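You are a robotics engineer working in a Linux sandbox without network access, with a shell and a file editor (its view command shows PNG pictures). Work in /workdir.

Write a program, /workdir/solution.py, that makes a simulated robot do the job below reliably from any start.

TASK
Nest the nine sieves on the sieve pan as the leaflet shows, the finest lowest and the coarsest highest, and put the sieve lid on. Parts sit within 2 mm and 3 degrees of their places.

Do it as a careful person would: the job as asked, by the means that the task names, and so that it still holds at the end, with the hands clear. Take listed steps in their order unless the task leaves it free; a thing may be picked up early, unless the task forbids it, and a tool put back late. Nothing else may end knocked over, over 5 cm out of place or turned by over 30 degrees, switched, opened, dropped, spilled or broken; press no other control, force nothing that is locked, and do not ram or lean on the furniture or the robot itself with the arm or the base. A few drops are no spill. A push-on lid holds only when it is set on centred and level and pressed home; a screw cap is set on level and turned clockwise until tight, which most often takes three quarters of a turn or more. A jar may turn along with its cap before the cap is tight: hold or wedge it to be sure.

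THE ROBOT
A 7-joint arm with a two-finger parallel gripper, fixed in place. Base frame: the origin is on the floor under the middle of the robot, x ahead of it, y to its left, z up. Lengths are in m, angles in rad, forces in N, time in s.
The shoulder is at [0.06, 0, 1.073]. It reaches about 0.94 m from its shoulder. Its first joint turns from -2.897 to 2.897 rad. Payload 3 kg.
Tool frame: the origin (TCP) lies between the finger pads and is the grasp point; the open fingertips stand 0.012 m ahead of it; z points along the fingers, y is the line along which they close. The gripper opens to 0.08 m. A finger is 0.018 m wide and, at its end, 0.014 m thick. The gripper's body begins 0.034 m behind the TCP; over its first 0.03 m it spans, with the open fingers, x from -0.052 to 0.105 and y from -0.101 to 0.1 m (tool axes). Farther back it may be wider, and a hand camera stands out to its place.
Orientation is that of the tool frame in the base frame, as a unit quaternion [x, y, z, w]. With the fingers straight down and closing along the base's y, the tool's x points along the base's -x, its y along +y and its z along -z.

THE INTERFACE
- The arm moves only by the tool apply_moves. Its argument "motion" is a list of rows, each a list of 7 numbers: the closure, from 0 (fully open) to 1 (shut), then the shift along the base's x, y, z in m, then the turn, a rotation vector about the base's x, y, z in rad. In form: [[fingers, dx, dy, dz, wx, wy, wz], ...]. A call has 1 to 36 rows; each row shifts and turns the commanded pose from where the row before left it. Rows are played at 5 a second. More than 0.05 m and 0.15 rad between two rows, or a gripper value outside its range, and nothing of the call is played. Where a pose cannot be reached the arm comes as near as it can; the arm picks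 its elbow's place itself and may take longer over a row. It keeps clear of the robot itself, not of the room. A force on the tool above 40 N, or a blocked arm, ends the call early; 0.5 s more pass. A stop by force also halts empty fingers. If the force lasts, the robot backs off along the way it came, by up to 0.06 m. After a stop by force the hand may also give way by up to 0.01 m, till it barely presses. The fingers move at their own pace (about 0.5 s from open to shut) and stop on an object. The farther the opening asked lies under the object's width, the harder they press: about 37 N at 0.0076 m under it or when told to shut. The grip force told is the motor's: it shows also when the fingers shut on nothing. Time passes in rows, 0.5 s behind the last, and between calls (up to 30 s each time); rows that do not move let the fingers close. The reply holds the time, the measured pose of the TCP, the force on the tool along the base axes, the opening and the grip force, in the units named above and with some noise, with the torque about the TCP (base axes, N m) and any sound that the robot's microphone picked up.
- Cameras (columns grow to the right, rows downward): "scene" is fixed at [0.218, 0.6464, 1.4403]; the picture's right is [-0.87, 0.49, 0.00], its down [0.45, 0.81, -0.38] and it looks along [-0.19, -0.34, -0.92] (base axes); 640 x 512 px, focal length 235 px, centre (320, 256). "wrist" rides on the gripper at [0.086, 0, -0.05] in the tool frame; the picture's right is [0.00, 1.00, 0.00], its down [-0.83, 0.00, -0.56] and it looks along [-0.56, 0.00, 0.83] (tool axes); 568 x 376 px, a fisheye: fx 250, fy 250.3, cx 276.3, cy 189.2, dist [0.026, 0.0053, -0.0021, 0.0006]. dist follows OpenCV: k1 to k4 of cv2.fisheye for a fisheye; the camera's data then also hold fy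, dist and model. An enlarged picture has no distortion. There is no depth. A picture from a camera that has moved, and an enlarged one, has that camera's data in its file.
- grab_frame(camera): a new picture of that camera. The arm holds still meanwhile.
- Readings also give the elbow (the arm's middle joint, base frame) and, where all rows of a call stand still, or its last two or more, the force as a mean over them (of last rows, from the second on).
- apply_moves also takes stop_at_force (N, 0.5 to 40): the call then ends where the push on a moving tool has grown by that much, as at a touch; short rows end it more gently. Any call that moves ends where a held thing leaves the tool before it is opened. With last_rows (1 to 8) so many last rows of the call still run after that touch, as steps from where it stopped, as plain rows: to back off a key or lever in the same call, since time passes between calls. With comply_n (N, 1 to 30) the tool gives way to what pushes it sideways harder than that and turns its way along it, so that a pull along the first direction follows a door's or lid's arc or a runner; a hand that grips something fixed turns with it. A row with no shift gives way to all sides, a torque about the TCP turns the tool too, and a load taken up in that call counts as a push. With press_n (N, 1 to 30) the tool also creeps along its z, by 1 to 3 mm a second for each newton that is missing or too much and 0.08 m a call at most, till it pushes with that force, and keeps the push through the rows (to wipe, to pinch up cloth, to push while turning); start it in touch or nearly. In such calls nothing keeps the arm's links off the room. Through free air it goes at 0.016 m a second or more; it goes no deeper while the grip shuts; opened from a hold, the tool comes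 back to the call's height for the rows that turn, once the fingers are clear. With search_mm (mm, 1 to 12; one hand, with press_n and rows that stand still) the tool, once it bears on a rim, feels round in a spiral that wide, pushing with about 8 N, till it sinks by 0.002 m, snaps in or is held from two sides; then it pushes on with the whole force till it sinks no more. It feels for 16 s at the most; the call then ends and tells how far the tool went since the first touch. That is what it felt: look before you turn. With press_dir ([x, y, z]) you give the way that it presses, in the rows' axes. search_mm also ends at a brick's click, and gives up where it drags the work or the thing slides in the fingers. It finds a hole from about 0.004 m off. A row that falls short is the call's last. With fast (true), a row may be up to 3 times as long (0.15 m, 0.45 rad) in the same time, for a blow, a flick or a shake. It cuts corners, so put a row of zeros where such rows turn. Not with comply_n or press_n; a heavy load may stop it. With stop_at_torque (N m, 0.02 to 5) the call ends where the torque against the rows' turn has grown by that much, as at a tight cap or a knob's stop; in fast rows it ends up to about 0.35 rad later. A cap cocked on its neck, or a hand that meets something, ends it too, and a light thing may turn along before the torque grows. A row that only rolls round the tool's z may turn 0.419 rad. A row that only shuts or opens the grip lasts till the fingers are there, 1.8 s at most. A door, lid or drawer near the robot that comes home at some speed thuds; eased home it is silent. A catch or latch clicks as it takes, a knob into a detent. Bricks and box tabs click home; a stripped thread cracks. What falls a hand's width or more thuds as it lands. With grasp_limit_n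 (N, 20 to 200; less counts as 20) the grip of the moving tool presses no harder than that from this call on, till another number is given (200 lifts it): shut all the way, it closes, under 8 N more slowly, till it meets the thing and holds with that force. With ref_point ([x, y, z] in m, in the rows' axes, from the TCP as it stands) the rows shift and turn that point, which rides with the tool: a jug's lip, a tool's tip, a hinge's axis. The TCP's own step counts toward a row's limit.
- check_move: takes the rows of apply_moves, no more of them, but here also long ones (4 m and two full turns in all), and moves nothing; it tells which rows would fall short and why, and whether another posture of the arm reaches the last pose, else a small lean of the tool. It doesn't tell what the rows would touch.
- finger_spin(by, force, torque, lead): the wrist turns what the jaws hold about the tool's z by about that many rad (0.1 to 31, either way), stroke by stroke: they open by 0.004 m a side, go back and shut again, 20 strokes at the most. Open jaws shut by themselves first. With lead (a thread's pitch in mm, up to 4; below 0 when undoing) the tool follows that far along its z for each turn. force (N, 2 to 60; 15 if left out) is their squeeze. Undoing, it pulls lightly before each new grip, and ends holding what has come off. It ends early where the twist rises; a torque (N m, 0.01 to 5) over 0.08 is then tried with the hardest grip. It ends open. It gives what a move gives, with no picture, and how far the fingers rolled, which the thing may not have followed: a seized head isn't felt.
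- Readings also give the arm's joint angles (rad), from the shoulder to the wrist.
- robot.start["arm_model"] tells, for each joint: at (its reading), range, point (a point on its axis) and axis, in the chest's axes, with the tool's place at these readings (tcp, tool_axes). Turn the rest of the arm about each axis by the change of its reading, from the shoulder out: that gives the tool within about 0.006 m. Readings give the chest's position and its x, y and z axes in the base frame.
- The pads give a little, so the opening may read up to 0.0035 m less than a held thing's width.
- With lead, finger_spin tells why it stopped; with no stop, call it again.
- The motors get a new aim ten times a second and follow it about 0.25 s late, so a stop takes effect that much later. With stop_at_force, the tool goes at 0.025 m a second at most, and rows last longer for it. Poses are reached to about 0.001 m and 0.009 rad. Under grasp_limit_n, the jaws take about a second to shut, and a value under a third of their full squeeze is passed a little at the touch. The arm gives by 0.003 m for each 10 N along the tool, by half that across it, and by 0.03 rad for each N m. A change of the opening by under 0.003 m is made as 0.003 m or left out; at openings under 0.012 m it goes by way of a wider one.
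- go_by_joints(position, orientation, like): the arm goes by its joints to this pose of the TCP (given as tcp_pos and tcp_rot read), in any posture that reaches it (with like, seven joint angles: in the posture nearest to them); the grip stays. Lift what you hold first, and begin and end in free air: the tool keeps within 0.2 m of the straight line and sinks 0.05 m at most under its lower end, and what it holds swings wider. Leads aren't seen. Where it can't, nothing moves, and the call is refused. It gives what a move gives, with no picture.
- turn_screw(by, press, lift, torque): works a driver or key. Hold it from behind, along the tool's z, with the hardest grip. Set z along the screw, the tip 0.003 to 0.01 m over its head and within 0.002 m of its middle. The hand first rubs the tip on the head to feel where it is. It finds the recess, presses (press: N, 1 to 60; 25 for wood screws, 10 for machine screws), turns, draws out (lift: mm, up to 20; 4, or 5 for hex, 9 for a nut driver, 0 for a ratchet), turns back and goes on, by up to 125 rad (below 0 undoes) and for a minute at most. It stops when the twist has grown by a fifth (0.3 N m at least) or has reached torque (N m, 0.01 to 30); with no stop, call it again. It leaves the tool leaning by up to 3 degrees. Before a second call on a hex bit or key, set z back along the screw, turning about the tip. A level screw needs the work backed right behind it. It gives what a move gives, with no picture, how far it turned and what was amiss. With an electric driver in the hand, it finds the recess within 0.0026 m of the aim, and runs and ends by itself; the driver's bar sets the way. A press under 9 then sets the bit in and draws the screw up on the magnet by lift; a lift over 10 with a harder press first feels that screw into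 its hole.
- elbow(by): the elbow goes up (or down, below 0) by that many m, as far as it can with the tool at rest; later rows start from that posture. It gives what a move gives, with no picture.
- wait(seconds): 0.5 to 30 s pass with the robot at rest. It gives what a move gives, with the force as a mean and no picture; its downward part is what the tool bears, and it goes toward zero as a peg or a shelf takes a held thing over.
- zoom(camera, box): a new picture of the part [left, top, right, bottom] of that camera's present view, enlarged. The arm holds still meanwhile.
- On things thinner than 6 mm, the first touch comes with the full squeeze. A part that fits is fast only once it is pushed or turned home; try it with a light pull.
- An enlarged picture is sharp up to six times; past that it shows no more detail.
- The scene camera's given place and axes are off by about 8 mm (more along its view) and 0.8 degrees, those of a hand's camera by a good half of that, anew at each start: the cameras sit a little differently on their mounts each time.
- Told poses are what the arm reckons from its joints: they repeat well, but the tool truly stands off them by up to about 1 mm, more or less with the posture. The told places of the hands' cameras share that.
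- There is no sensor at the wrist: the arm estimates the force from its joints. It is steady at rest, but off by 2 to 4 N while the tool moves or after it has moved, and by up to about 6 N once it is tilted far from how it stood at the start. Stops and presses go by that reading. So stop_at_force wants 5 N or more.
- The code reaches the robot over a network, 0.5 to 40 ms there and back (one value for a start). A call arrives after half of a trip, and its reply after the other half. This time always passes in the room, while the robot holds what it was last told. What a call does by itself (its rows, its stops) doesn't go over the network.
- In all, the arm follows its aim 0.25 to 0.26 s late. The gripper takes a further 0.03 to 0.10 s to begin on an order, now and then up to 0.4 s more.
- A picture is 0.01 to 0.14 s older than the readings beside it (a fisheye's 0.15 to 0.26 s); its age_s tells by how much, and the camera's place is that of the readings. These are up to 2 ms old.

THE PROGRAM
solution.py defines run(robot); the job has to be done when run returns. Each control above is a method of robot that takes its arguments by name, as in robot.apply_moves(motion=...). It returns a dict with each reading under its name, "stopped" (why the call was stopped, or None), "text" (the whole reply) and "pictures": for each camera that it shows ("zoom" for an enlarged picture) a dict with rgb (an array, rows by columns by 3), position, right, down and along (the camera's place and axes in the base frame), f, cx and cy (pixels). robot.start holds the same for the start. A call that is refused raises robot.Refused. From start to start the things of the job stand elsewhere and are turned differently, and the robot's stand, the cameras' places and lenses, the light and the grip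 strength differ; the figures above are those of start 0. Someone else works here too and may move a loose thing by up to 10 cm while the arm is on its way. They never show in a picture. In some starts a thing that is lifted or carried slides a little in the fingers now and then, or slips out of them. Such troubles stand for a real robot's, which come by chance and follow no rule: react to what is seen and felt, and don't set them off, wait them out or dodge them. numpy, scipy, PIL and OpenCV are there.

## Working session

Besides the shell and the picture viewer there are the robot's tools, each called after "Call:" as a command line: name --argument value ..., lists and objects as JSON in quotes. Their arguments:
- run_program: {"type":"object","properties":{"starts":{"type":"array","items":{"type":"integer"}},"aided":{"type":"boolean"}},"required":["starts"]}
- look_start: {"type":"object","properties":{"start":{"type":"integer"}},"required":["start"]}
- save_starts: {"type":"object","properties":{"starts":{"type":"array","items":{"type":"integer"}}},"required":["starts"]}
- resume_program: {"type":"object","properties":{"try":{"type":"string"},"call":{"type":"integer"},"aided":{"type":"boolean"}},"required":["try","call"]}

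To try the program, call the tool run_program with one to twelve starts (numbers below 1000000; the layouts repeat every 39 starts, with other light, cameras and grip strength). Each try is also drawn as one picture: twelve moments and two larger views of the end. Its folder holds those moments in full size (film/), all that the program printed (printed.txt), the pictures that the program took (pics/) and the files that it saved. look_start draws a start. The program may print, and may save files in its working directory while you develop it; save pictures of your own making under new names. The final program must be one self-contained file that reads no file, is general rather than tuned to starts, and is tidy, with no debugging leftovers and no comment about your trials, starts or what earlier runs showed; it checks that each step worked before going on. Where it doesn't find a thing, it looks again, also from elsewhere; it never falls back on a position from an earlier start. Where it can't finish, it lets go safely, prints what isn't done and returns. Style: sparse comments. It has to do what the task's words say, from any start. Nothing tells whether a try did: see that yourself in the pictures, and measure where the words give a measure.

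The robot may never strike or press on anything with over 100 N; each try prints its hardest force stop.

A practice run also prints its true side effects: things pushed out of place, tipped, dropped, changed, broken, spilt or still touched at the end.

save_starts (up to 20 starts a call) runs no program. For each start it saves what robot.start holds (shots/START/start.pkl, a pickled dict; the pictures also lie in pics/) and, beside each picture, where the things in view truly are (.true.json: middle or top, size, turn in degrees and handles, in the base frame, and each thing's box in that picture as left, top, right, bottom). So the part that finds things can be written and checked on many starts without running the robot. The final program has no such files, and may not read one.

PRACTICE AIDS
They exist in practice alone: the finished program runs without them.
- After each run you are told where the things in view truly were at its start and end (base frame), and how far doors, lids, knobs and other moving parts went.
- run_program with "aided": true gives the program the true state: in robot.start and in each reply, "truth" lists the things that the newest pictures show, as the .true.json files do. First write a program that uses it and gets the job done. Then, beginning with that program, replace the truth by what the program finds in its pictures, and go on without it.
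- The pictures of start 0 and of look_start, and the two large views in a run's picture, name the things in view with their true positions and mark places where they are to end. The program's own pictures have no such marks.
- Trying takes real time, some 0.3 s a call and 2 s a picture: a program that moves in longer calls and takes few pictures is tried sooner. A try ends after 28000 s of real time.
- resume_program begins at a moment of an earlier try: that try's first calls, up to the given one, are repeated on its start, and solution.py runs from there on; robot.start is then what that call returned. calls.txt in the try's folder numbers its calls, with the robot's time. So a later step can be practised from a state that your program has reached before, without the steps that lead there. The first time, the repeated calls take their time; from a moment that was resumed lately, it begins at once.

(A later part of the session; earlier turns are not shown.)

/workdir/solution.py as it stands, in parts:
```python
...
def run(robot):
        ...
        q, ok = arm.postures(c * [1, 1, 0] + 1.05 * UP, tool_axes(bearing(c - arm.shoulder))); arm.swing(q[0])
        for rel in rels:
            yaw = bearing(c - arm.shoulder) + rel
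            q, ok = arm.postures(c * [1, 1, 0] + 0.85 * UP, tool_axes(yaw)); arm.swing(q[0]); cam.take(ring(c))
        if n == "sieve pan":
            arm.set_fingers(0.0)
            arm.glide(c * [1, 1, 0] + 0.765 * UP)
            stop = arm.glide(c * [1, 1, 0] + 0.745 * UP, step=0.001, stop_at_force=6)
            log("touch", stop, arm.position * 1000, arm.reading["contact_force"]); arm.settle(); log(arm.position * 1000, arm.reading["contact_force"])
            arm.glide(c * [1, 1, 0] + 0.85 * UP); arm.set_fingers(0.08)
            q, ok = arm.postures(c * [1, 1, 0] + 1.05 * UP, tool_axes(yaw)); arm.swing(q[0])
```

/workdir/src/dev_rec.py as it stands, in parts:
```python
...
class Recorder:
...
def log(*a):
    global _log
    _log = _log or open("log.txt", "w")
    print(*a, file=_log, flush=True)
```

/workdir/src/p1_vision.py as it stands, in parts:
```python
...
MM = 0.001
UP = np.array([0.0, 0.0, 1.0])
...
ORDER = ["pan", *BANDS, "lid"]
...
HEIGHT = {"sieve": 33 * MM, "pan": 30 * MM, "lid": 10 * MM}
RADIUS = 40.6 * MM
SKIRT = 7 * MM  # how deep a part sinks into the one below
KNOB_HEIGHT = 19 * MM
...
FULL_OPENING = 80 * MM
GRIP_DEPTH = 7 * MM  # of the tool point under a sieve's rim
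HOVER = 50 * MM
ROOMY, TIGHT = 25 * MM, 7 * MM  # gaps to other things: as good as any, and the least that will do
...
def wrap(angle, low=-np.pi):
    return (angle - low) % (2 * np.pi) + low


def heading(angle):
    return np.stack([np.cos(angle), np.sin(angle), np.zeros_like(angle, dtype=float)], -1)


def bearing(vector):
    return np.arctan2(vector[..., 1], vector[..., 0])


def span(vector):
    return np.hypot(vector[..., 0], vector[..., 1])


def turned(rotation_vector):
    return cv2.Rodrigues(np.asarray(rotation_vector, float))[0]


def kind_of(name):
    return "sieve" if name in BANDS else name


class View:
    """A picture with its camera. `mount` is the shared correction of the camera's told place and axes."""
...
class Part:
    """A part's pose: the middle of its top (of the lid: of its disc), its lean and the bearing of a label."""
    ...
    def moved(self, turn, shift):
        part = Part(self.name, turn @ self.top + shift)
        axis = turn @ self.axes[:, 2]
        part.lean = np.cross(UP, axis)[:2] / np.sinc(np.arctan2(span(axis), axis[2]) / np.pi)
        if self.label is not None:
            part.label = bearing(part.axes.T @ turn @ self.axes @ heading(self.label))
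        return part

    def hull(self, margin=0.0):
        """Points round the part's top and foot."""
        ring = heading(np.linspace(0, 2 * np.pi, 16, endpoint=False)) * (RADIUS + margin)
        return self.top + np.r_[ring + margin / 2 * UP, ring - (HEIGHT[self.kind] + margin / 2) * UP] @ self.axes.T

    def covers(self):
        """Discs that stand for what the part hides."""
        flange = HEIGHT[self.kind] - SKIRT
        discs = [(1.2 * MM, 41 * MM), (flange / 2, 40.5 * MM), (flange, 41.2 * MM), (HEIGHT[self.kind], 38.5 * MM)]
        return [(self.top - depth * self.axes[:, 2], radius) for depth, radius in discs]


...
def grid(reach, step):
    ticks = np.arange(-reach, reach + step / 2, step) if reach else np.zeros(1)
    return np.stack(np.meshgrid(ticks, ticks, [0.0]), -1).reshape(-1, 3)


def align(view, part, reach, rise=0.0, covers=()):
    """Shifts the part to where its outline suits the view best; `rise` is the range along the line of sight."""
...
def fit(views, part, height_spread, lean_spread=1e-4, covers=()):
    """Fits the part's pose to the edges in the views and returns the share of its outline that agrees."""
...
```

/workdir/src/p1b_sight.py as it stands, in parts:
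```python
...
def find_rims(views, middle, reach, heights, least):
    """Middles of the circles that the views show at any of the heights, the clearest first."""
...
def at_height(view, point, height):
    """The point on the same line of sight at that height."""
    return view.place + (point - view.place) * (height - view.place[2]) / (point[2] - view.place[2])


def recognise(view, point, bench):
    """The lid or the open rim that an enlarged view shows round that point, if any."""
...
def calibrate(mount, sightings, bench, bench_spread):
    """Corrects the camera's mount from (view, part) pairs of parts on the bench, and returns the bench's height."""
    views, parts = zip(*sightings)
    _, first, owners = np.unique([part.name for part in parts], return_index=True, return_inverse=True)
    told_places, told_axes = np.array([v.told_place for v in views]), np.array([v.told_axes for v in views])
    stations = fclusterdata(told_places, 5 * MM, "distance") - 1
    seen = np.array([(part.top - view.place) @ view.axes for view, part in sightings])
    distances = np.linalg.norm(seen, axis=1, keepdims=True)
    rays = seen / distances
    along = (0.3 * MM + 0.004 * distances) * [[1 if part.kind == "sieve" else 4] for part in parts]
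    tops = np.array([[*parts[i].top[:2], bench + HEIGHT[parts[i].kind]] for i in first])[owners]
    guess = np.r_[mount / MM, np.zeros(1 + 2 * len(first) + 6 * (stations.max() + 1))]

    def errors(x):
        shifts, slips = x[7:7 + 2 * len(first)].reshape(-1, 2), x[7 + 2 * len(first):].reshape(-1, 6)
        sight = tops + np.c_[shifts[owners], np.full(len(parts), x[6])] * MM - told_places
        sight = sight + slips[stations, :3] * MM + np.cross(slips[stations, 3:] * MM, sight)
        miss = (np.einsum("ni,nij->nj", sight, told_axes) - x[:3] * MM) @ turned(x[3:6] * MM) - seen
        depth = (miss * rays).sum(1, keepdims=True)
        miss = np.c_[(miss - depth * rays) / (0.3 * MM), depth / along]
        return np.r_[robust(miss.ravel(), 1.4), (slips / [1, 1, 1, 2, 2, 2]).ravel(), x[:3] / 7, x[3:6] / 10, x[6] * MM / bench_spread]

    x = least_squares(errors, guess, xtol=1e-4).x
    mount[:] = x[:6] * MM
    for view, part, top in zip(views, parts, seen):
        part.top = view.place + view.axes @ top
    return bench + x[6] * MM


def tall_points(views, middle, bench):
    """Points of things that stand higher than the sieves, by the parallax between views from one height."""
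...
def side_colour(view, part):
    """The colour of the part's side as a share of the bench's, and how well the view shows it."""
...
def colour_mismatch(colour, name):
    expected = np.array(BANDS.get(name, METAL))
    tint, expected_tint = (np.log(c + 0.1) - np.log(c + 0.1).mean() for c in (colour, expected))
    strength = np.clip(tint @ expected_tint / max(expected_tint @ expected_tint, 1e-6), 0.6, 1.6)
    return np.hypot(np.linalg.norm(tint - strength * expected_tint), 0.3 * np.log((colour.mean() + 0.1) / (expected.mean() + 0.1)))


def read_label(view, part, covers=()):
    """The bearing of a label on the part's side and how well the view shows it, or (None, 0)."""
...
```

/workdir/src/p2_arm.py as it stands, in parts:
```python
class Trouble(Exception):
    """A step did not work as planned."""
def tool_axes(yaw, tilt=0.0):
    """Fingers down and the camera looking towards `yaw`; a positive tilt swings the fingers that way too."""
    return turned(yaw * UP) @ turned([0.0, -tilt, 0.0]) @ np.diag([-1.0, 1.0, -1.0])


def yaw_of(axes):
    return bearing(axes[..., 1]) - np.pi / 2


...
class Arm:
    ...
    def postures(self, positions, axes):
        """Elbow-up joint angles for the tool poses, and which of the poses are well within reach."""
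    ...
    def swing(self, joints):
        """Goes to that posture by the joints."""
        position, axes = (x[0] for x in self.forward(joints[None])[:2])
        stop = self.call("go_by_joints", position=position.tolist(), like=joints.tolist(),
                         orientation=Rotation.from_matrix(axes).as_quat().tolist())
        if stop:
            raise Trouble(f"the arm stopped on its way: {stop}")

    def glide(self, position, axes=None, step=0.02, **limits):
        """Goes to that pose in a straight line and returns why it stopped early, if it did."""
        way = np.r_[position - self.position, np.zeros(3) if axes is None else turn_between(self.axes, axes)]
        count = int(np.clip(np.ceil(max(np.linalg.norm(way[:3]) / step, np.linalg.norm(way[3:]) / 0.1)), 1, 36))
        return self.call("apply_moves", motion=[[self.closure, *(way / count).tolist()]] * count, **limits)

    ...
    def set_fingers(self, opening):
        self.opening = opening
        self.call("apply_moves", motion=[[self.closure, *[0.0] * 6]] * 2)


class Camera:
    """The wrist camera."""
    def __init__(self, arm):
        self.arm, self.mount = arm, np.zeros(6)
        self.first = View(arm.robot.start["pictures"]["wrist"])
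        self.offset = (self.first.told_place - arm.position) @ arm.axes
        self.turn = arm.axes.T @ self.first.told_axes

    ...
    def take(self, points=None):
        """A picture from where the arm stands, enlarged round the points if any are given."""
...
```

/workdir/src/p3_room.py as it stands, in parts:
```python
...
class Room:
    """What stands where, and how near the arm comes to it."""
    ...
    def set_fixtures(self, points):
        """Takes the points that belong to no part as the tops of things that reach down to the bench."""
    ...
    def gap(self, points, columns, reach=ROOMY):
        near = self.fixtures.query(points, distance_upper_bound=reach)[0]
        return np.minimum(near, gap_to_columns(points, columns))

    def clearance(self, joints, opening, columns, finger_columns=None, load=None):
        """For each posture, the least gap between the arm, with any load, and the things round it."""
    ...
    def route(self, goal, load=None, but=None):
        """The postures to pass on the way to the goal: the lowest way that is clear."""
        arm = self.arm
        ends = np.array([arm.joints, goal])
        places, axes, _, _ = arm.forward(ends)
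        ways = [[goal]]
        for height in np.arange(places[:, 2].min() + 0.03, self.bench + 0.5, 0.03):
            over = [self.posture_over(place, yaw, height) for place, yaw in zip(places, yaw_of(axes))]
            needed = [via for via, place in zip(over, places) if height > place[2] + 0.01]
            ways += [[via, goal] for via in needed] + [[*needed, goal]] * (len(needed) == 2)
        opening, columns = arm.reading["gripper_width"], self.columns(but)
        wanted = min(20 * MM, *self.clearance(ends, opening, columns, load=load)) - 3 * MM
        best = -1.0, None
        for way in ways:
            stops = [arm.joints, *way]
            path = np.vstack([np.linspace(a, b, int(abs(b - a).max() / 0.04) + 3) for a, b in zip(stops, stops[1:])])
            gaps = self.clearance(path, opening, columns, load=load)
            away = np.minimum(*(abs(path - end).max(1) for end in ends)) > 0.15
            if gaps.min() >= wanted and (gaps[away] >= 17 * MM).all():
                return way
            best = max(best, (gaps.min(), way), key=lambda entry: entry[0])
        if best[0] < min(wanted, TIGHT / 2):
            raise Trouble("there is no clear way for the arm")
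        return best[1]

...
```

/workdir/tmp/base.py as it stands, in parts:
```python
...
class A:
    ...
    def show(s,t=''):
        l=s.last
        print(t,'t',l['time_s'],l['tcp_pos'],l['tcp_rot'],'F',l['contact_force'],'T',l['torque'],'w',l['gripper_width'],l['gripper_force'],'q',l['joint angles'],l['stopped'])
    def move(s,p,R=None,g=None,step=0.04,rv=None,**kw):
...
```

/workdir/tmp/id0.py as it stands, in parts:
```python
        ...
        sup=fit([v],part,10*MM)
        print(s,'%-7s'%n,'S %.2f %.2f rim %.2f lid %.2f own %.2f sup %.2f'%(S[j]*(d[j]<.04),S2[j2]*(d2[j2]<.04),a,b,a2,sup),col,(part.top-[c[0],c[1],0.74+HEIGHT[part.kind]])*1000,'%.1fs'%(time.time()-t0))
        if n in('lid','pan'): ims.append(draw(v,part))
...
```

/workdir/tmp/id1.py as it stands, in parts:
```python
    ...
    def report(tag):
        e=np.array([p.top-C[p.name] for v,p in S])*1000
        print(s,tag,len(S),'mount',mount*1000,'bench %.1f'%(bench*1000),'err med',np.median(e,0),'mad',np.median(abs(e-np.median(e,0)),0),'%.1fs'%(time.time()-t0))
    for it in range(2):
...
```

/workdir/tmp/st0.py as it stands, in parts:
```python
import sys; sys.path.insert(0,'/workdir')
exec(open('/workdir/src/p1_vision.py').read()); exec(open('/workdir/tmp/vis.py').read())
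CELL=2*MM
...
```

View /workdir/tmp/a.jpg

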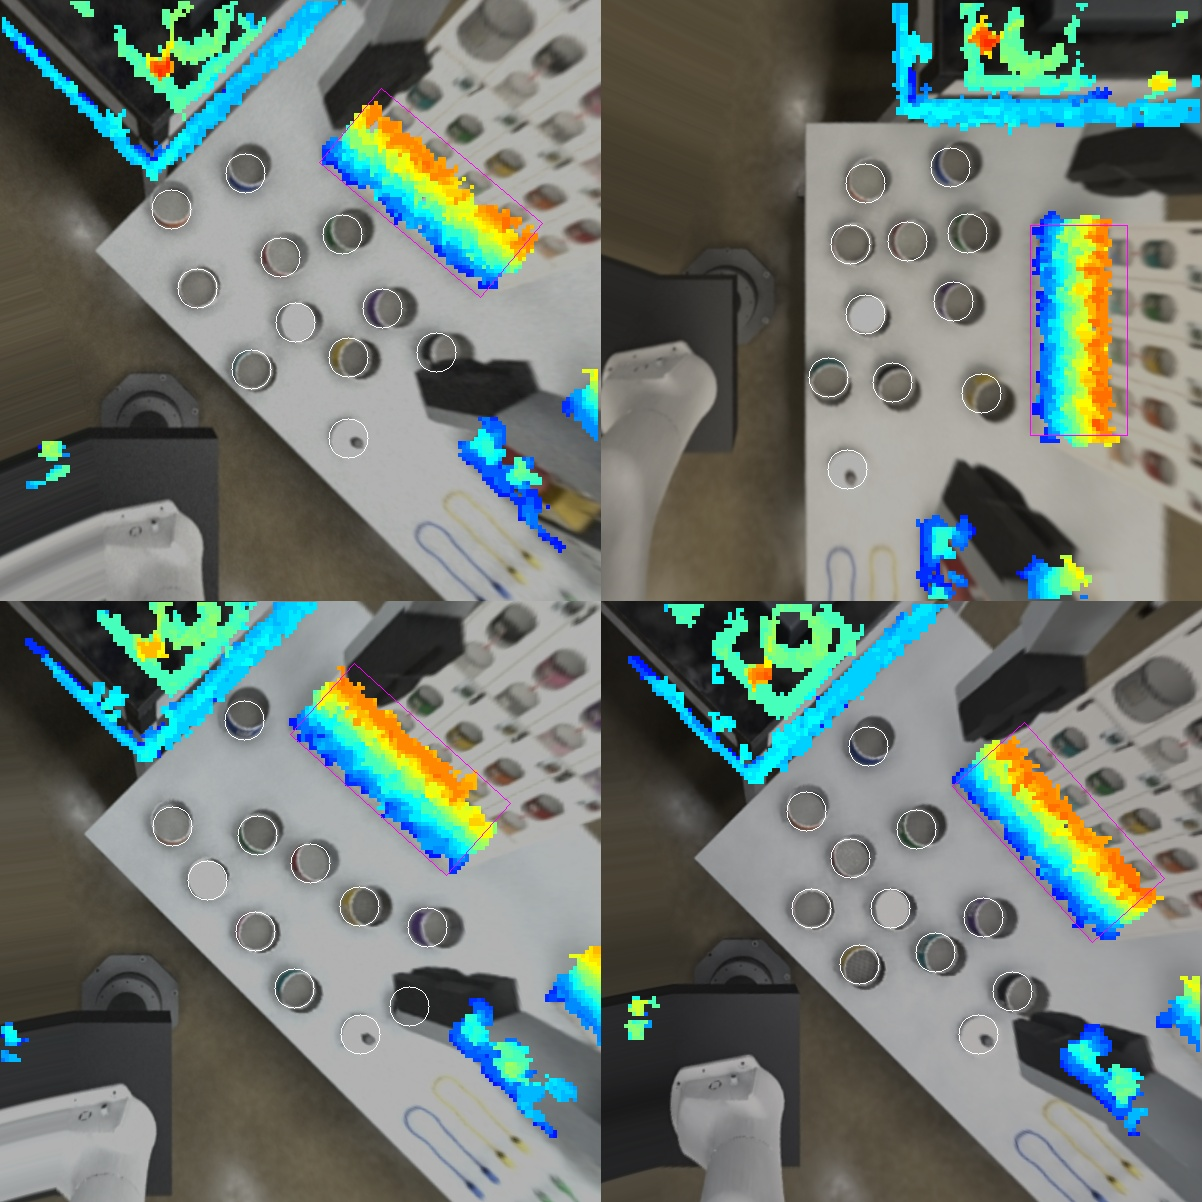

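```bash
cd /workdir; cat > src/p4_job.py <<'EOF'


def grasp_poses(part, grasps):
    """Tool places and axes for rows of (yaw, side, tilt): a sieve is pinched by its wall, the lid by its knob."""
    yaw, side, _ = grasps.T
    if part.kind == "lid":
        offsets = np.tile((KNOB_HEIGHT - 5 * MM) * UP, (len(grasps), 1))
    else:
        offsets = 39.2 * MM * side[:, None] * heading(yaw + np.pi / 2) - GRIP_DEPTH * UP
    return part.top + offsets @ part.axes.T, part.axes @ np.array([tool_axes(yaw, tilt) for yaw, _, tilt in grasps])


def all_grasps(part, tilts=(0.0,)):
    sides = (1,) if part.kind == "lid" else (-1, 1)
    return np.array([(yaw, side, tilt) for yaw in np.radians(np.arange(0, 360, 10)) for side in sides for tilt in tilts])


def carried(part, positions, axes, top, spin):
    """Where tool poses that hold the part go when it is spun and set level at `top`."""
    turn = turned(spin * UP) @ part.axes.T
    return top + (positions - part.top) @ turn.T, turn @ axes


def half_turns(angle):
    """A sieve has a label on both sides, so half a turn makes no difference."""
    return wrap(2 * angle) / 2


class Job:
    def __init__(self, robot):
        self.arm = Arm(robot)
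        self.camera = Camera(self.arm)
        self.room = Room(self.arm)
        self.middle, self.area = None, None
        self.hold = None

    # Moving

    @property
    def held(self):
        if self.hold is None:
            return None
        part, position, axes = self.hold
        turn = self.arm.axes @ axes.T
        return part.moved(turn, self.arm.position - turn @ position)

    def note_hold(self, part):
        self.hold = part, self.arm.position, self.arm.axes

    def go(self, position, axes):
        arm, held = self.arm, self.held
        joints, reached = arm.postures(position, axes)
        if not reached[0]:
            raise Trouble("a pose is out of reach")
        load = None if held is None else (held.hull() - arm.position) @ arm.axes
        for posture in self.room.route(joints[0], load):
            arm.swing(posture)

    def room_for(self, part, positions, axes, columns=None):
        """The clearance of tool poses that hold the part, and of those just above them; below zero out of reach."""
        columns = self.room.columns(but=part.name) if columns is None else columns
        top = [part.top] if part.kind == "sieve" else []
        joints, reached = self.arm.postures(np.r_[positions, positions + HOVER * UP], np.r_[axes, axes])
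        gaps = np.full(len(joints), -1.0)
        beside = [column for column in columns if span(column - part.top) > RADIUS]
        gaps[reached] = self.room.clearance(joints[reached], OPENING[part.kind], columns + top, beside)
        return gaps.reshape(2, -1).min(0)

    def room_to_set(self, part, positions, axes, top, spin):
        return self.room_for(Part(part.name, top), *carried(part, positions, axes, top, spin))

    # Finding things

    def find_work(self):
        """The middle of the place where the parts stand."""
        arm, rims = self.arm, np.zeros((0, 3))
        views = [View(picture) for picture in arm.robot.start["pictures"].values()]
        for turn in (0, -1, 1, -2, 2, None):
            for view in views:
                rims = np.r_[rims, find_rims([view], arm.shoulder, 0.96, [self.room.bench + HEIGHT["sieve"]], 0.62)]
            rims = rims[span(rims - arm.shoulder) > 0.25]
            near = span(rims[:, None] - rims) < 0.4
            if len(rims) and near.sum(1).max() >= 6:
                group = rims[near[near.sum(1).argmax()]]
                return (group.mean(0) + (group.min(0) + group.max(0)) / 2) / 2
            if turn is not None:
                self.go(arm.shoulder * [1, 1, 0] + 0.4 * heading(0.8 * turn) + self.overview * UP, tool_axes(0.8 * turn))
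                views = [self.camera.take()]
        raise Trouble("the sieves are nowhere to be seen")

    @property
    def overview(self):
        return self.room.bench + 0.46

    def survey(self, spread=1.0):
        """Looks over the bench from three places and notes the loose parts and everything tall."""
        arm, room = self.arm, self.room
        outwards, distance = bearing(self.middle - arm.shoulder), span(self.middle - arm.shoulder)
        triples, sightings = [], []
        for back, aside, turn, tilt in STATIONS:
            station = arm.shoulder + np.clip(distance - back, 0.36, 0.58) * heading(outwards)
            station = (station + spread * aside * heading(outwards + np.pi / 2)) * [1, 1, 0] + self.overview * UP
            yaw = outwards + turn / spread
            self.go(station, tool_axes(yaw, tilt))
            views = []
            for step in (heading(yaw + np.pi / 2), heading(yaw + np.pi), np.zeros(3)):
                arm.glide(station + 0.05 * step, tool_axes(yaw, tilt), 0.04)
                views.insert(0, self.picture())
            triples.append(views)
            heights = [room.bench + HEIGHT[kind] for kind in ("sieve", "lid")]
            for point in find_rims(views, self.middle, 0.6, heights, 0.3)[:16]:
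                if not (room.stack and span(point - room.stack[0].top) < RADIUS):
                    view = self.picture(Part("pan", point).hull(0.025))
                    sightings += [(view, part) for part in [recognise(view, point, room.bench)] if part]
        names = [name for name in ORDER[len(room.stack):] if not (self.hold and name == self.held.name)]
        if self.area is None:
            for _ in range(2):
                named = name_sightings(sightings, names)
                if len(named) >= 10:
                    room.bench = calibrate(self.camera.mount, named, room.bench, 0.03)
                for view, part in sightings:
                    part.top = at_height(view, part.told @ view.axes.T + view.place, room.bench + HEIGHT[part.kind])
                    align(view, part, 2 * MM)
        room.loose = merge_sightings(name_sightings(sightings, names), room.bench)
        room.set_fixtures(np.vstack([tall_points(views, self.middle, room.bench) for views in triples]))
        log("survey", len(sightings), "bench %.1f" % (room.bench / MM), "mount", self.camera.mount / MM, "missing", [n for n in names if n not in room.loose], "labels", sum(p.label is not None for p in room.loose.values()))  #DBG

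    def picture(self, points=None):
        view = self.camera.take(points)
        view.covers = view.covers + (self.held.covers() if self.hold else [])
        return view

    def measure(self, part, reach=6 * MM, lean_spread=1e-4):
        """Finds the part's pose anew in a close picture from where the arm stands."""
        view = self.picture(part.hull(reach + 6 * MM))
        found = copy.deepcopy(part)
        align(view, found, reach, 3 * MM)
        support = fit([view], found, 3 * MM, lean_spread)
        label, quality = read_label(view, found) if part.kind != "lid" else (None, 0)
        log("  measure", part.name, "sup %.2f" % support, "moved", (found.top - part.top) / MM, "lean", np.degrees(found.lean), "label", label is not None and "%.1f q %.2f" % (np.degrees(label), quality), dev_truth(found, label))  #DBG
        if support < 0.5:
            raise Trouble(f"the {part.name} {part.kind} is not where it was")
        part.top, part.lean = found.top, found.lean
        if label is not None and (part.label is None or quality > 0.15):
            part.label = label
        return quality

    def look(self, part, bearings):
        """Measures the part from a clear pose that faces its side at one of the bearings."""
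        options = [(b + np.pi + off, abs(off), back, rise) for b in bearings for off in np.radians(np.arange(-40, 41, 10))
                   for back in (0.03, 0.08, 0.13) for rise in (0.07, 0.12, 0.2, 0.3)]
        yaw, off, back, rise = np.transpose(options)
        positions = part.top - back[:, None] * heading(yaw) + rise[:, None] * UP
        axes = np.array([tool_axes(y) for y in yaw])
        joints, good = self.arm.postures(positions, axes)
        good[good] = self.room.clearance(joints[good], FULL_OPENING, self.room.columns()) > 2 * TIGHT
        if not good.any():
            return 0.0
        ahead = back + self.camera.offset[0]
        facing = (ahead * np.cos(off + 0.35) - RADIUS) / np.hypot(ahead - RADIUS, rise + 0.06)
        best = np.argmax(np.minimum(facing, 0.45) - 0.5 * back - 0.02 * abs(joints - self.arm.joints).max(1) - 9 * ~good)
        self.go(positions[best], axes[best])
        return self.measure(part)

    def find_label(self, part):
        start = bearing(self.arm.shoulder - part.top)
        for turn in (0, 90, 45, 135) if part.kind == "sieve" else (0, 90, 270, 180, 45, 135, 225, 315):
            if part.label is None:
                self.look(part, start + np.radians([turn, turn + 180] if part.kind == "sieve" else [turn]))

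    # Handling

    def seat(self, part):
        """Where the part's top belongs on the stack."""
        return self.room.stack[-1].top + (HEIGHT[part.kind] - SKIRT) * UP

    def spins(self, part):
        """The turns that put the part's labels in line with the pan's."""
        label = self.room.stack[0].label
        if label is None or part.label is None:
            return np.radians(np.arange(-180, 180, 30))
        return half_turns(label - part.label) + np.array([0, np.pi])

    def grasp_for_stack(self, part):
        """The best upright grasp with which the part can go on the stack, or None."""
        grasps = all_grasps(part)
        positions, axes = grasp_poses(part, grasps)
        there = np.max([self.room_to_set(part, positions, axes, self.seat(part), spin) for spin in self.spins(part)], 0)
        gaps = np.minimum(self.room_for(part, positions, axes), there)
        merit = np.minimum(gaps, 20 * MM) - 0.5 * MM * abs(wrap(grasps[:, 0] - yaw_of(self.arm.axes)))
        if part.label is not None:
            towards = bearing(positions + axes @ self.camera.offset - part.top)
            merit -= 8 * MM * np.clip(abs(half_turns(towards - part.label)), 0.2, 1.0)
        best = np.argmax(np.where(gaps >= TIGHT, merit, -1))
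        log("  plan", part.name, "options", (gaps >= TIGHT).sum(), "gap %.0f" % (gaps[best] / MM), np.degrees(grasps[best, 0]), grasps[best, 1])  #DBG
        return grasps[best] if gaps[best] >= TIGHT else None

    def columns_at_turn(self, name):
        """What will stand about when it is that part's turn."""
        room, level = self.room, ORDER.index(name)
        top = room.stack[0].top + (level - 1) * (HEIGHT["sieve"] - SKIRT) * UP
        return [top, *[part.top for other, part in room.loose.items() if ORDER.index(other) > level]]

    def ease_at_turn(self, part):
        """How many upright grasps will have ample room when it is the part's turn."""
        gaps = self.room_for(part, *grasp_poses(part, all_grasps(part)), self.columns_at_turn(part.name))
        return np.mean(gaps >= 2 * TIGHT)

    def free_spots(self, part):
        """Free places among the parts where this one would be easy to take, the best first."""
        room = self.room
        spots = self.middle * [1, 1, 0] + grid(0.5, 0.02) + (room.bench + HEIGHT[part.kind]) * UP
        spots = spots[self.area.find_simplex(spots[:, :2]) >= 0]
        gaps = room.gap(spots - (HEIGHT[part.kind] - 5 * MM) * UP, room.columns(but=part.name), 0.1) - RADIUS
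        spots, gaps = spots[gaps > 10 * MM], gaps[gaps > 10 * MM]
        merit = np.minimum(gaps, 0.04) + 0.3 * np.minimum(span(spots - room.stack[0].top), 0.25)
        merit -= 0.3 * np.maximum(abs(span(spots - self.arm.shoulder) - 0.52) - 0.1, 0) + 0.02 * span(spots - part.top)
        chosen = []
        for spot in spots[np.argsort(-merit)]:
            if len(chosen) < 10 and all(span(spot - other) > 0.05 for other in chosen):
                chosen.append(spot)
        ease = np.array([self.ease_at_turn(Part(part.name, spot)) for spot in chosen])
        return [(chosen[i], ease[i]) for i in np.argsort(-np.minimum(ease, 0.6), kind="stable")]

    def shift(self, part, least_ease=0.0):
        """Moves a part that is hard to get at to a free spot, if that can be done."""
        grasps = all_grasps(part, np.radians([0, -10, 10, -20, 20, -28, 28, -36, 36]))
        positions, axes = grasp_poses(part, grasps)
        gaps = self.room_for(part, positions, axes)
        merit = np.minimum(gaps, 16 * MM) - 10 * MM * abs(grasps[:, 2])
        order = [i for i in np.argsort(-merit)[:8] if gaps[i] >= TIGHT / 2]
        log("  shift", part.name, "gap %.0f" % (gaps[merit.argmax()] / MM), np.degrees(grasps[merit.argmax()]))  #DBG
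        for spot, ease in self.free_spots(part) if order else []:
            for i in order if ease > least_ease else []:
                if max(self.room_to_set(part, positions[[i]], axes[[i]], spot, spin)[0] for spin in QUARTERS) >= TIGHT:
                    log("  to", spot, "ease %.2f" % ease)  #DBG
                    self.pick(part, grasps[i])
                    self.put_down(spot)
                    return True
        return False

    def make_room(self):
        """Moves away the parts that the stack would block, or that are out of easy reach, before it is too late."""
        for name in ORDER[len(self.room.stack) + 1:]:
            part = self.room.loose.get(name)
            if part and self.ease_at_turn(part) < 0.03:
                self.shift(part, 0.1)

    def pick(self, part, grasp):
        arm, planned = self.arm, part.top.copy()
        (position,), (axes,) = grasp_poses(part, grasp[None])
        self.go(position + HOVER * UP, axes)
        self.measure(part)
        (position,), (axes,) = grasp_poses(part, grasp[None])
        if span(part.top - planned) > 4 * MM and self.room_for(part, position[None], axes[None])[0] < TIGHT / 2:
            raise Trouble(f"there is no room to take the {part.name} {part.kind}")
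        arm.opening = OPENING[part.kind]
        arm.glide(position + 0.75 * HOVER * UP, axes)
        if arm.glide(position, axes, 4 * MM, stop_at_force=8) and arm.position[2] > position[2] + 2.5 * MM:
            raise Trouble(f"the fingers met something at the {part.name} {part.kind}")
        arm.set_fingers(0.0)
        log("  grip", arm.reading["gripper_width"], arm.reading["gripper_force"], "miss", (arm.position - position) / MM)  #DBG
        self.note_hold(self.room.loose.pop(part.name))
        arm.glide(arm.position + 10 * MM * UP, axes, 4 * MM)
        arm.glide(position + HOVER * UP, axes)
        self.check_hold(self.camera.take(self.held.hull(12 * MM)))

    def check_hold(self, view):
        """Finds how the part lies in the fingers."""
        part = self.held
        align(view, part, 4 * MM, 3 * MM)
        support = fit([view], part, 3 * MM, 0.05)
        label, quality = read_label(view, part) if part.kind == "sieve" else (None, 0)
        log("  held sup %.2f" % support, "in tool", (part.top - self.arm.position) @ self.arm.axes / MM, "lean", part.axes[:, 2] @ self.arm.axes[:, :2] * 57.3, "label change", label is not None and part.label is not None and "%.1f q %.2f" % (np.degrees(half_turns(label - part.label)), quality), dev_truth(part, label))  #DBG
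        if support < 0.45:
            raise Trouble(f"the {part.name} {part.kind} is not in the fingers")
        if label is not None and (part.label is None or quality > 0.12):
            part.label = label
        self.note_hold(part)

    def carry(self, top, spins, gap):
        """Carries the held part over that place, with the roomiest of the spins."""
        arm, held = self.arm, self.held
        poses = [carried(held, arm.position[None], arm.axes[None], top, spin) for spin in spins]
        positions, axes = (np.concatenate(x) for x in zip(*poses))
        gaps = self.room_for(Part(held.name, top), positions, axes)
        roll = abs(arm.postures(positions, axes)[0][:, 6] - arm.joints[6])
        best = np.argmax(np.minimum(gaps, 20 * MM) - 1 * MM * roll)
        if gaps[best] < TIGHT / 2:
            raise Trouble(f"there is no room to set the {held.name} {held.kind} down")
        self.go(positions[best] + gap * UP, axes[best])

    def release(self):
        part, self.hold = self.held, None
        self.arm.set_fingers(OPENING[part.kind])
        self.room.loose[part.name] = part
        self.arm.glide(self.arm.position + HOVER * UP)
        self.arm.set_fingers(FULL_OPENING)
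        return part

    def put_down(self, spot):
        arm = self.arm
        self.carry(spot, QUARTERS, HOVER)
        self.check_hold(self.camera.take(self.held.hull(12 * MM)))
        position, axes = carried(self.held, arm.position, arm.axes, spot, 0.0)
        arm.glide(position + 0.8 * HOVER * UP, axes)
        arm.glide(position + 6 * MM * UP, axes, 4 * MM, stop_at_force=6)
        if arm.position[2] > position[2] + 9 * MM:
            raise Trouble("the free spot is taken")
        arm.glide(position - 5 * MM * UP, axes, 1.5 * MM, stop_at_force=5)
        log("  put down", (arm.position - position) / MM, arm.reading["contact_force"])  #DBG
        self.measure(self.release())

    def nest(self):
        """Sets the held part into the top of the stack, measuring the one against the other."""
        arm, below = self.arm, self.room.stack[-1]
        self.carry(self.seat(self.held), self.spins(self.held), SKIRT + 28 * MM)
        for attempt in range(7):
            view = self.camera.take(np.r_[self.held.hull(8 * MM), below.hull(8 * MM)])
            self.check_hold(view)
            held, found = self.held, copy.deepcopy(below)
            align(view, found, 1.5 * MM if attempt else 5 * MM, 0.0, held.covers())
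            support = fit([view], found, 0.7 * MM, covers=held.covers())
            if support < 0.45:
                raise Trouble("the stack is not where it was")
            log("  below sup %.2f" % support, (found.top - below.top) / MM)  #DBG
            below.top = found.top
            spin = min(self.spins(held), key=lambda angle: abs(wrap(angle)))
            miss = self.seat(held) - held.top
            log("  miss", miss / MM, "lean", np.degrees(held.lean), "spin %.1f" % np.degrees(wrap(spin)))  #DBG
            position, axes = carried(held, arm.position, arm.axes, self.seat(held), spin)
            if attempt and span(miss) < (0.3 + 0.08 * attempt) * MM and span(held.lean) < 0.012 and abs(wrap(spin)) < 0.02:
                break
            arm.glide(position + (SKIRT + 4 * MM) * UP, axes, 0.01)
        start = arm.position
        stop = arm.glide(start + (miss[2] - 3 * MM) * UP, None, 1 * MM, stop_at_force=6)
        log("  lowered", (arm.position - start - miss[2] * UP) / MM, bool(stop), arm.reading["contact_force"], arm.reading["torque"])  #DBG
        return self.release()

    def check_nested(self, part):
        below = self.room.stack[-1]
        view = self.picture(np.r_[part.hull(8 * MM), below.hull(8 * MM)])
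        align(view, part, 3 * MM, 2 * MM)
        support = fit([view], part, 3 * MM, 0.05)
        label, quality = read_label(view, part) if part.kind == "sieve" else (None, 0)
        found = copy.deepcopy(below)
        align(view, found, 2 * MM, 0.0, part.covers())
        lower = fit([view], found, 1 * MM, covers=part.covers())
        log("  NESTED sup %.2f %.2f" % (support, lower), "vs before", (part.top - below.top) / MM, "vs now", (part.top - found.top) / MM, "lean", np.degrees(part.lean), label is not None and "label %.1f" % np.degrees(half_turns(label - self.room.stack[0].label)), dev_truth(part, label))  #DBG
        part.lean = np.zeros(2)
        self.room.stack.append(self.room.loose.pop(part.name))

    def add(self, name):
        room = self.room
        self.make_room()
        for _ in range(3):
            part = room.loose[name]
            if part.kind == "sieve" and room.stack[0].label is not None:
                self.find_label(part)
            grasp = self.grasp_for_stack(part)
            if grasp is not None:
                self.pick(part, grasp)
                return self.check_nested(self.nest())
            if not self.shift(part):
                break
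        raise Trouble(f"the {name} {part.kind} cannot be reached")

    def do(self):
        arm, room = self.arm, self.room
        arm.glide(arm.position * [1, 1, 0] + self.overview * UP, step=0.04)
        self.middle = self.find_work()
        self.survey()
        tops = np.array([part.top for part in room.loose.values()])
        self.area = Delaunay(tops[:, :2])
        pan = room.loose.pop("pan")
        room.stack.append(pan)
        self.find_label(pan)
        if pan.label is not None:
            self.look(pan, [pan.label])
        for name in ORDER[1:]:
            log(name, "t", arm.reading["time_s"], "call", arm.robot.count)  #DBG
            for attempt in range(3):
                try:
                    self.add(name)
                    break
                except Trouble as trouble:
                    log("TROUBLE", trouble, "call", arm.robot.count)  #DBG
                    if self.hold or attempt == 2:
                        raise
                    arm.glide(arm.position + HOVER * UP)
                    arm.set_fingers(FULL_OPENING)
                    self.survey()
        arm.glide(arm.position + HOVER * UP)


def run(robot):
    robot = dev_wrap(robot)  #DBG
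    try:
        Job(robot).do()
    except Trouble as trouble:
        print("Not done:", trouble)
EOF
cat >> src/p1b_sight.py <<'EOF'


def name_sightings(sightings, names):
    """Tells by their colours which of the named parts the sighted rims are, and fits each in its view."""
    if len(sightings) < 2:
        return []
    owners = fclusterdata([part.top[:2] for _, part in sightings], 0.04, "distance", method="average")
    groups = [[sighting for sighting, owner in zip(sightings, owners) if owner == index] for index in set(owners)]
    costs = np.ones((len(groups), len(names)))
    for cost, group in zip(costs, groups):
        lids = sum(part.kind == "lid" for _, part in group)
        colours, weights = zip(*[side_colour(view, part) for view, part in group])
        for column, name in enumerate(names):
            if name == "lid" and 2 * lids >= len(group):
                cost[column] = 0.1 / lids
            elif name != "lid" and 2 * lids < len(group) and any(weights):
                cost[column] = colour_mismatch(np.average(colours, 0, np.square(weights)), name) + 0.06 / len(group)
    named = []
    for row, column in zip(*linear_sum_assignment(np.minimum(costs, 0.3))):
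        for view, rim in groups[row] if costs[row, column] < 0.3 else []:
            part = Part(names[column], rim.top)
            align(view, part, 3 * MM, 12 * MM)
            if fit([view], part, 15 * MM) > 0.5:
                named.append((view, part))
    return named


def merge_sightings(named, bench):
    """The parts that stand on the bench, by name."""
    parts = {}
    for name in {part.name for _, part in named}:
        height = bench + HEIGHT[kind_of(name)]
        group = [(view, part) for view, part in named if part.name == name and abs(part.top[2] - height) < 15 * MM]
        if group:
            parts[name] = Part(name, np.median([at_height(view, part.top, height) for view, part in group], 0))
            label, quality = max((read_label(view, part) for view, part in group), key=lambda reading: reading[1])
            parts[name].label = label if name != "lid" and quality > 0.15 else None
    return parts
EOF
python - <<'EOF'
p='/workdir/src/p1_vision.py'; s=open(p).read()
s=s.replace("HOVER = 50","""OPENING = {"sieve": 24 * MM, "lid": 44 * MM}
QUARTERS = np.radians([0, 90, 180, 270])
# Places to survey the bench from: back from its middle and to the side (m), the tool's turn and tilt (rad).
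STATIONS = [(0.12, 0.17, -0.75, -0.2), (0.05, 0.0, 0.0, 0.2), (0.12, -0.17, 0.75, -0.2)]
HOVER = 50""")
open(p,'w').write(s)
p='/workdir/src/p4_job.py'; s=open(p).read()
s=s.replace('''                named = name_sightings(sightings, names)
                if len(named) >= 10:
                    room.bench = calibrate(self.camera.mount, named, room.bench, 0.03)
                for view, part in sightings:
                    part.top = at_height(view, part.told @ view.axes.T + view.place, room.bench + HEIGHT[part.kind])
''','''                rays = [(part.top - view.place) @ view.axes for view, part in sightings]
                named = name_sightings(sightings, names)
                if len(named) >= 10:
                    room.bench = calibrate(self.camera.mount, named, room.bench, 0.03)
                for (view, part), ray in zip(sightings, rays):
                    part.top = at_height(view, view.place + view.axes @ ray, room.bench + HEIGHT[part.kind])
''')
open(p,'w').write(s)
p='/workdir/src/p1b_sight.py'; s=open(p).read()
s=s.replace('''    for view, part, top in zip(views, parts, seen):
        part.top = view.place + view.axes @ top
''','')
open(p,'w').write(s)
EOF
cat >> src/dev_rec.py <<'EOF'


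_robot = None


def dev_wrap(robot):
    global _robot
    _robot = robot if hasattr(robot, "replaying") else Recorder(robot)
    return _robot


def dev_truth(part, label):
    t = _robot.truth.get("sieve " + part.name if part.kind != "sieve" else part.name + " sieve")
    if not t:
        return ""
    s = "| true top %.0f tilt %s err %s" % (t["foot_top_z"][1] * 1000, t["tilt"], ((part.top[:2] - t["centre"][:2]) * 1000).round(1))
    return s + (" lab %.1f" % np.degrees(half_turns(label - np.radians(t["yaw"] - 90))) if label is not None else "")
EOF
cat > build.sh <<'EOF'
#!/bin/bash
cd /workdir
if [ "$1" = final ]; then cat src/p1_vision.py src/p1b_sight.py src/p2_arm.py src/p3_room.py src/p4_job.py | grep -v '#DBG' > solution.py
else cat src/p1_vision.py src/p1b_sight.py src/p2_arm.py src/p3_room.py src/p4_job.py src/dev_rec.py > solution.py; fi
python -m py_compile solution.py && wc -l solution.py
EOF
chmod +x build.sh; ./build.sh
```

```text
1204 solution.py
```

Call:
run_program --starts '[8]' --aided true

```text
start 8: the program crashed; ended at 50 s after 82 calls; force stops 0; side effects: none; picture: runs/011_start8/film.png
truly, at the start (base frame, m): sieve pan middle [0.343, 0.385, 0.755], turned 44.0 degrees; black sieve middle [0.588, 0.22, 0.756], turned 127.0 degrees; pink sieve middle [0.186, 0.385, 0.756], turned -33.0 degrees; purple sieve middle [0.529, 0.368, 0.756], turned -116.0 degrees; blue sieve middle [0.299, 0.709, 0.756], turned -112.0 degrees; teal sieve middle [0.434, 0.297, 0.756], turned 63.0 degrees; green sieve middle [0.396, 0.544, 0.756], turned -96.0 degrees; yellow sieve middle [0.282, 0.273, 0.756], turned -74.0 degrees; orange sieve middle [0.176, 0.58, 0.756], turned -114.0 degrees; red sieve middle [0.263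, 0.486, 0.756], turned -48.0 degrees; sieve lid middle [0.519, 0.133, 0.754], turned -31.0 degrees
truly, at the end (base frame, m): sieve pan middle [0.343, 0.385, 0.755], turned 44.0 degrees; black sieve middle [0.588, 0.22, 0.756], turned 127.0 degrees; pink sieve middle [0.186, 0.385, 0.756], turned -33.0 degrees; purple sieve middle [0.529, 0.368, 0.756], turned -116.0 degrees; blue sieve middle [0.299, 0.709, 0.756], turned -112.0 degrees; teal sieve middle [0.434, 0.297, 0.756], turned 63.0 degrees; green sieve middle [0.396, 0.544, 0.756], turned -96.0 degrees; yellow sieve middle [0.282, 0.273, 0.756], turned -74.0 degrees; orange sieve middle [0.176, 0.58, 0.756], turned -114.0 degrees; red sieve middle [0.263, 0.486, 0.756], turned -48.0 degrees; sieve lid middle [0.519, 0.133, 0.754], turned -31.0 degrees; sieve leaflet middle [0.68, 0.537, 0.873], turned -48.0 degrees
Traceback (most recent call last):
  File "solution.py", line 1143, in run
    Job(robot).do()
    ~~~~~~~~~~~~~^^
  File "solution.py", line 1121, in do
    self.find_label(pan)
    ~~~~~~~~~~~~~~~^^^^^
  File "solution.py", line 913, in find_label
    self.look(part, start + np.radians([turn, turn + 180] if part.kind == "sieve" else [turn]))
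    ~~~~~~~~~^^^^^^^^^^^^^^^^^^^^^^^^^^^^^^^^^^^^^^^^^^^^^^^^^^^^^^^^^^^^^^^^^^^^^^^^^^^^^^^^^^
  File "solution.py", line 907, in look
    return self.measure(part)
           ~~~~~~~~~~~~^^^^^^
  File "solution.py", line 884, in measure
    log("  measure", part.name, "sup %.2f" % support, "moved", (found.top - part.top) / MM, "lean", np.degrees(found.lean), "label", label is not None and "%.1f q %.2f" % (np.degrees(label), quality), dev_truth(found, label))  #DBG
                                                                                                                                                                                                         ~~~~~~~~~^^^^^^^^^^^^^^
  File "solution.py", line 1200, in dev_truth
    t = _robot.truth.get("sieve " + part.name if part.kind != "sieve" else part.name + " sieve")
        ^^^^^^^^^^^^^^^^
AttributeError: 'function' object has no attribute 'get'
```

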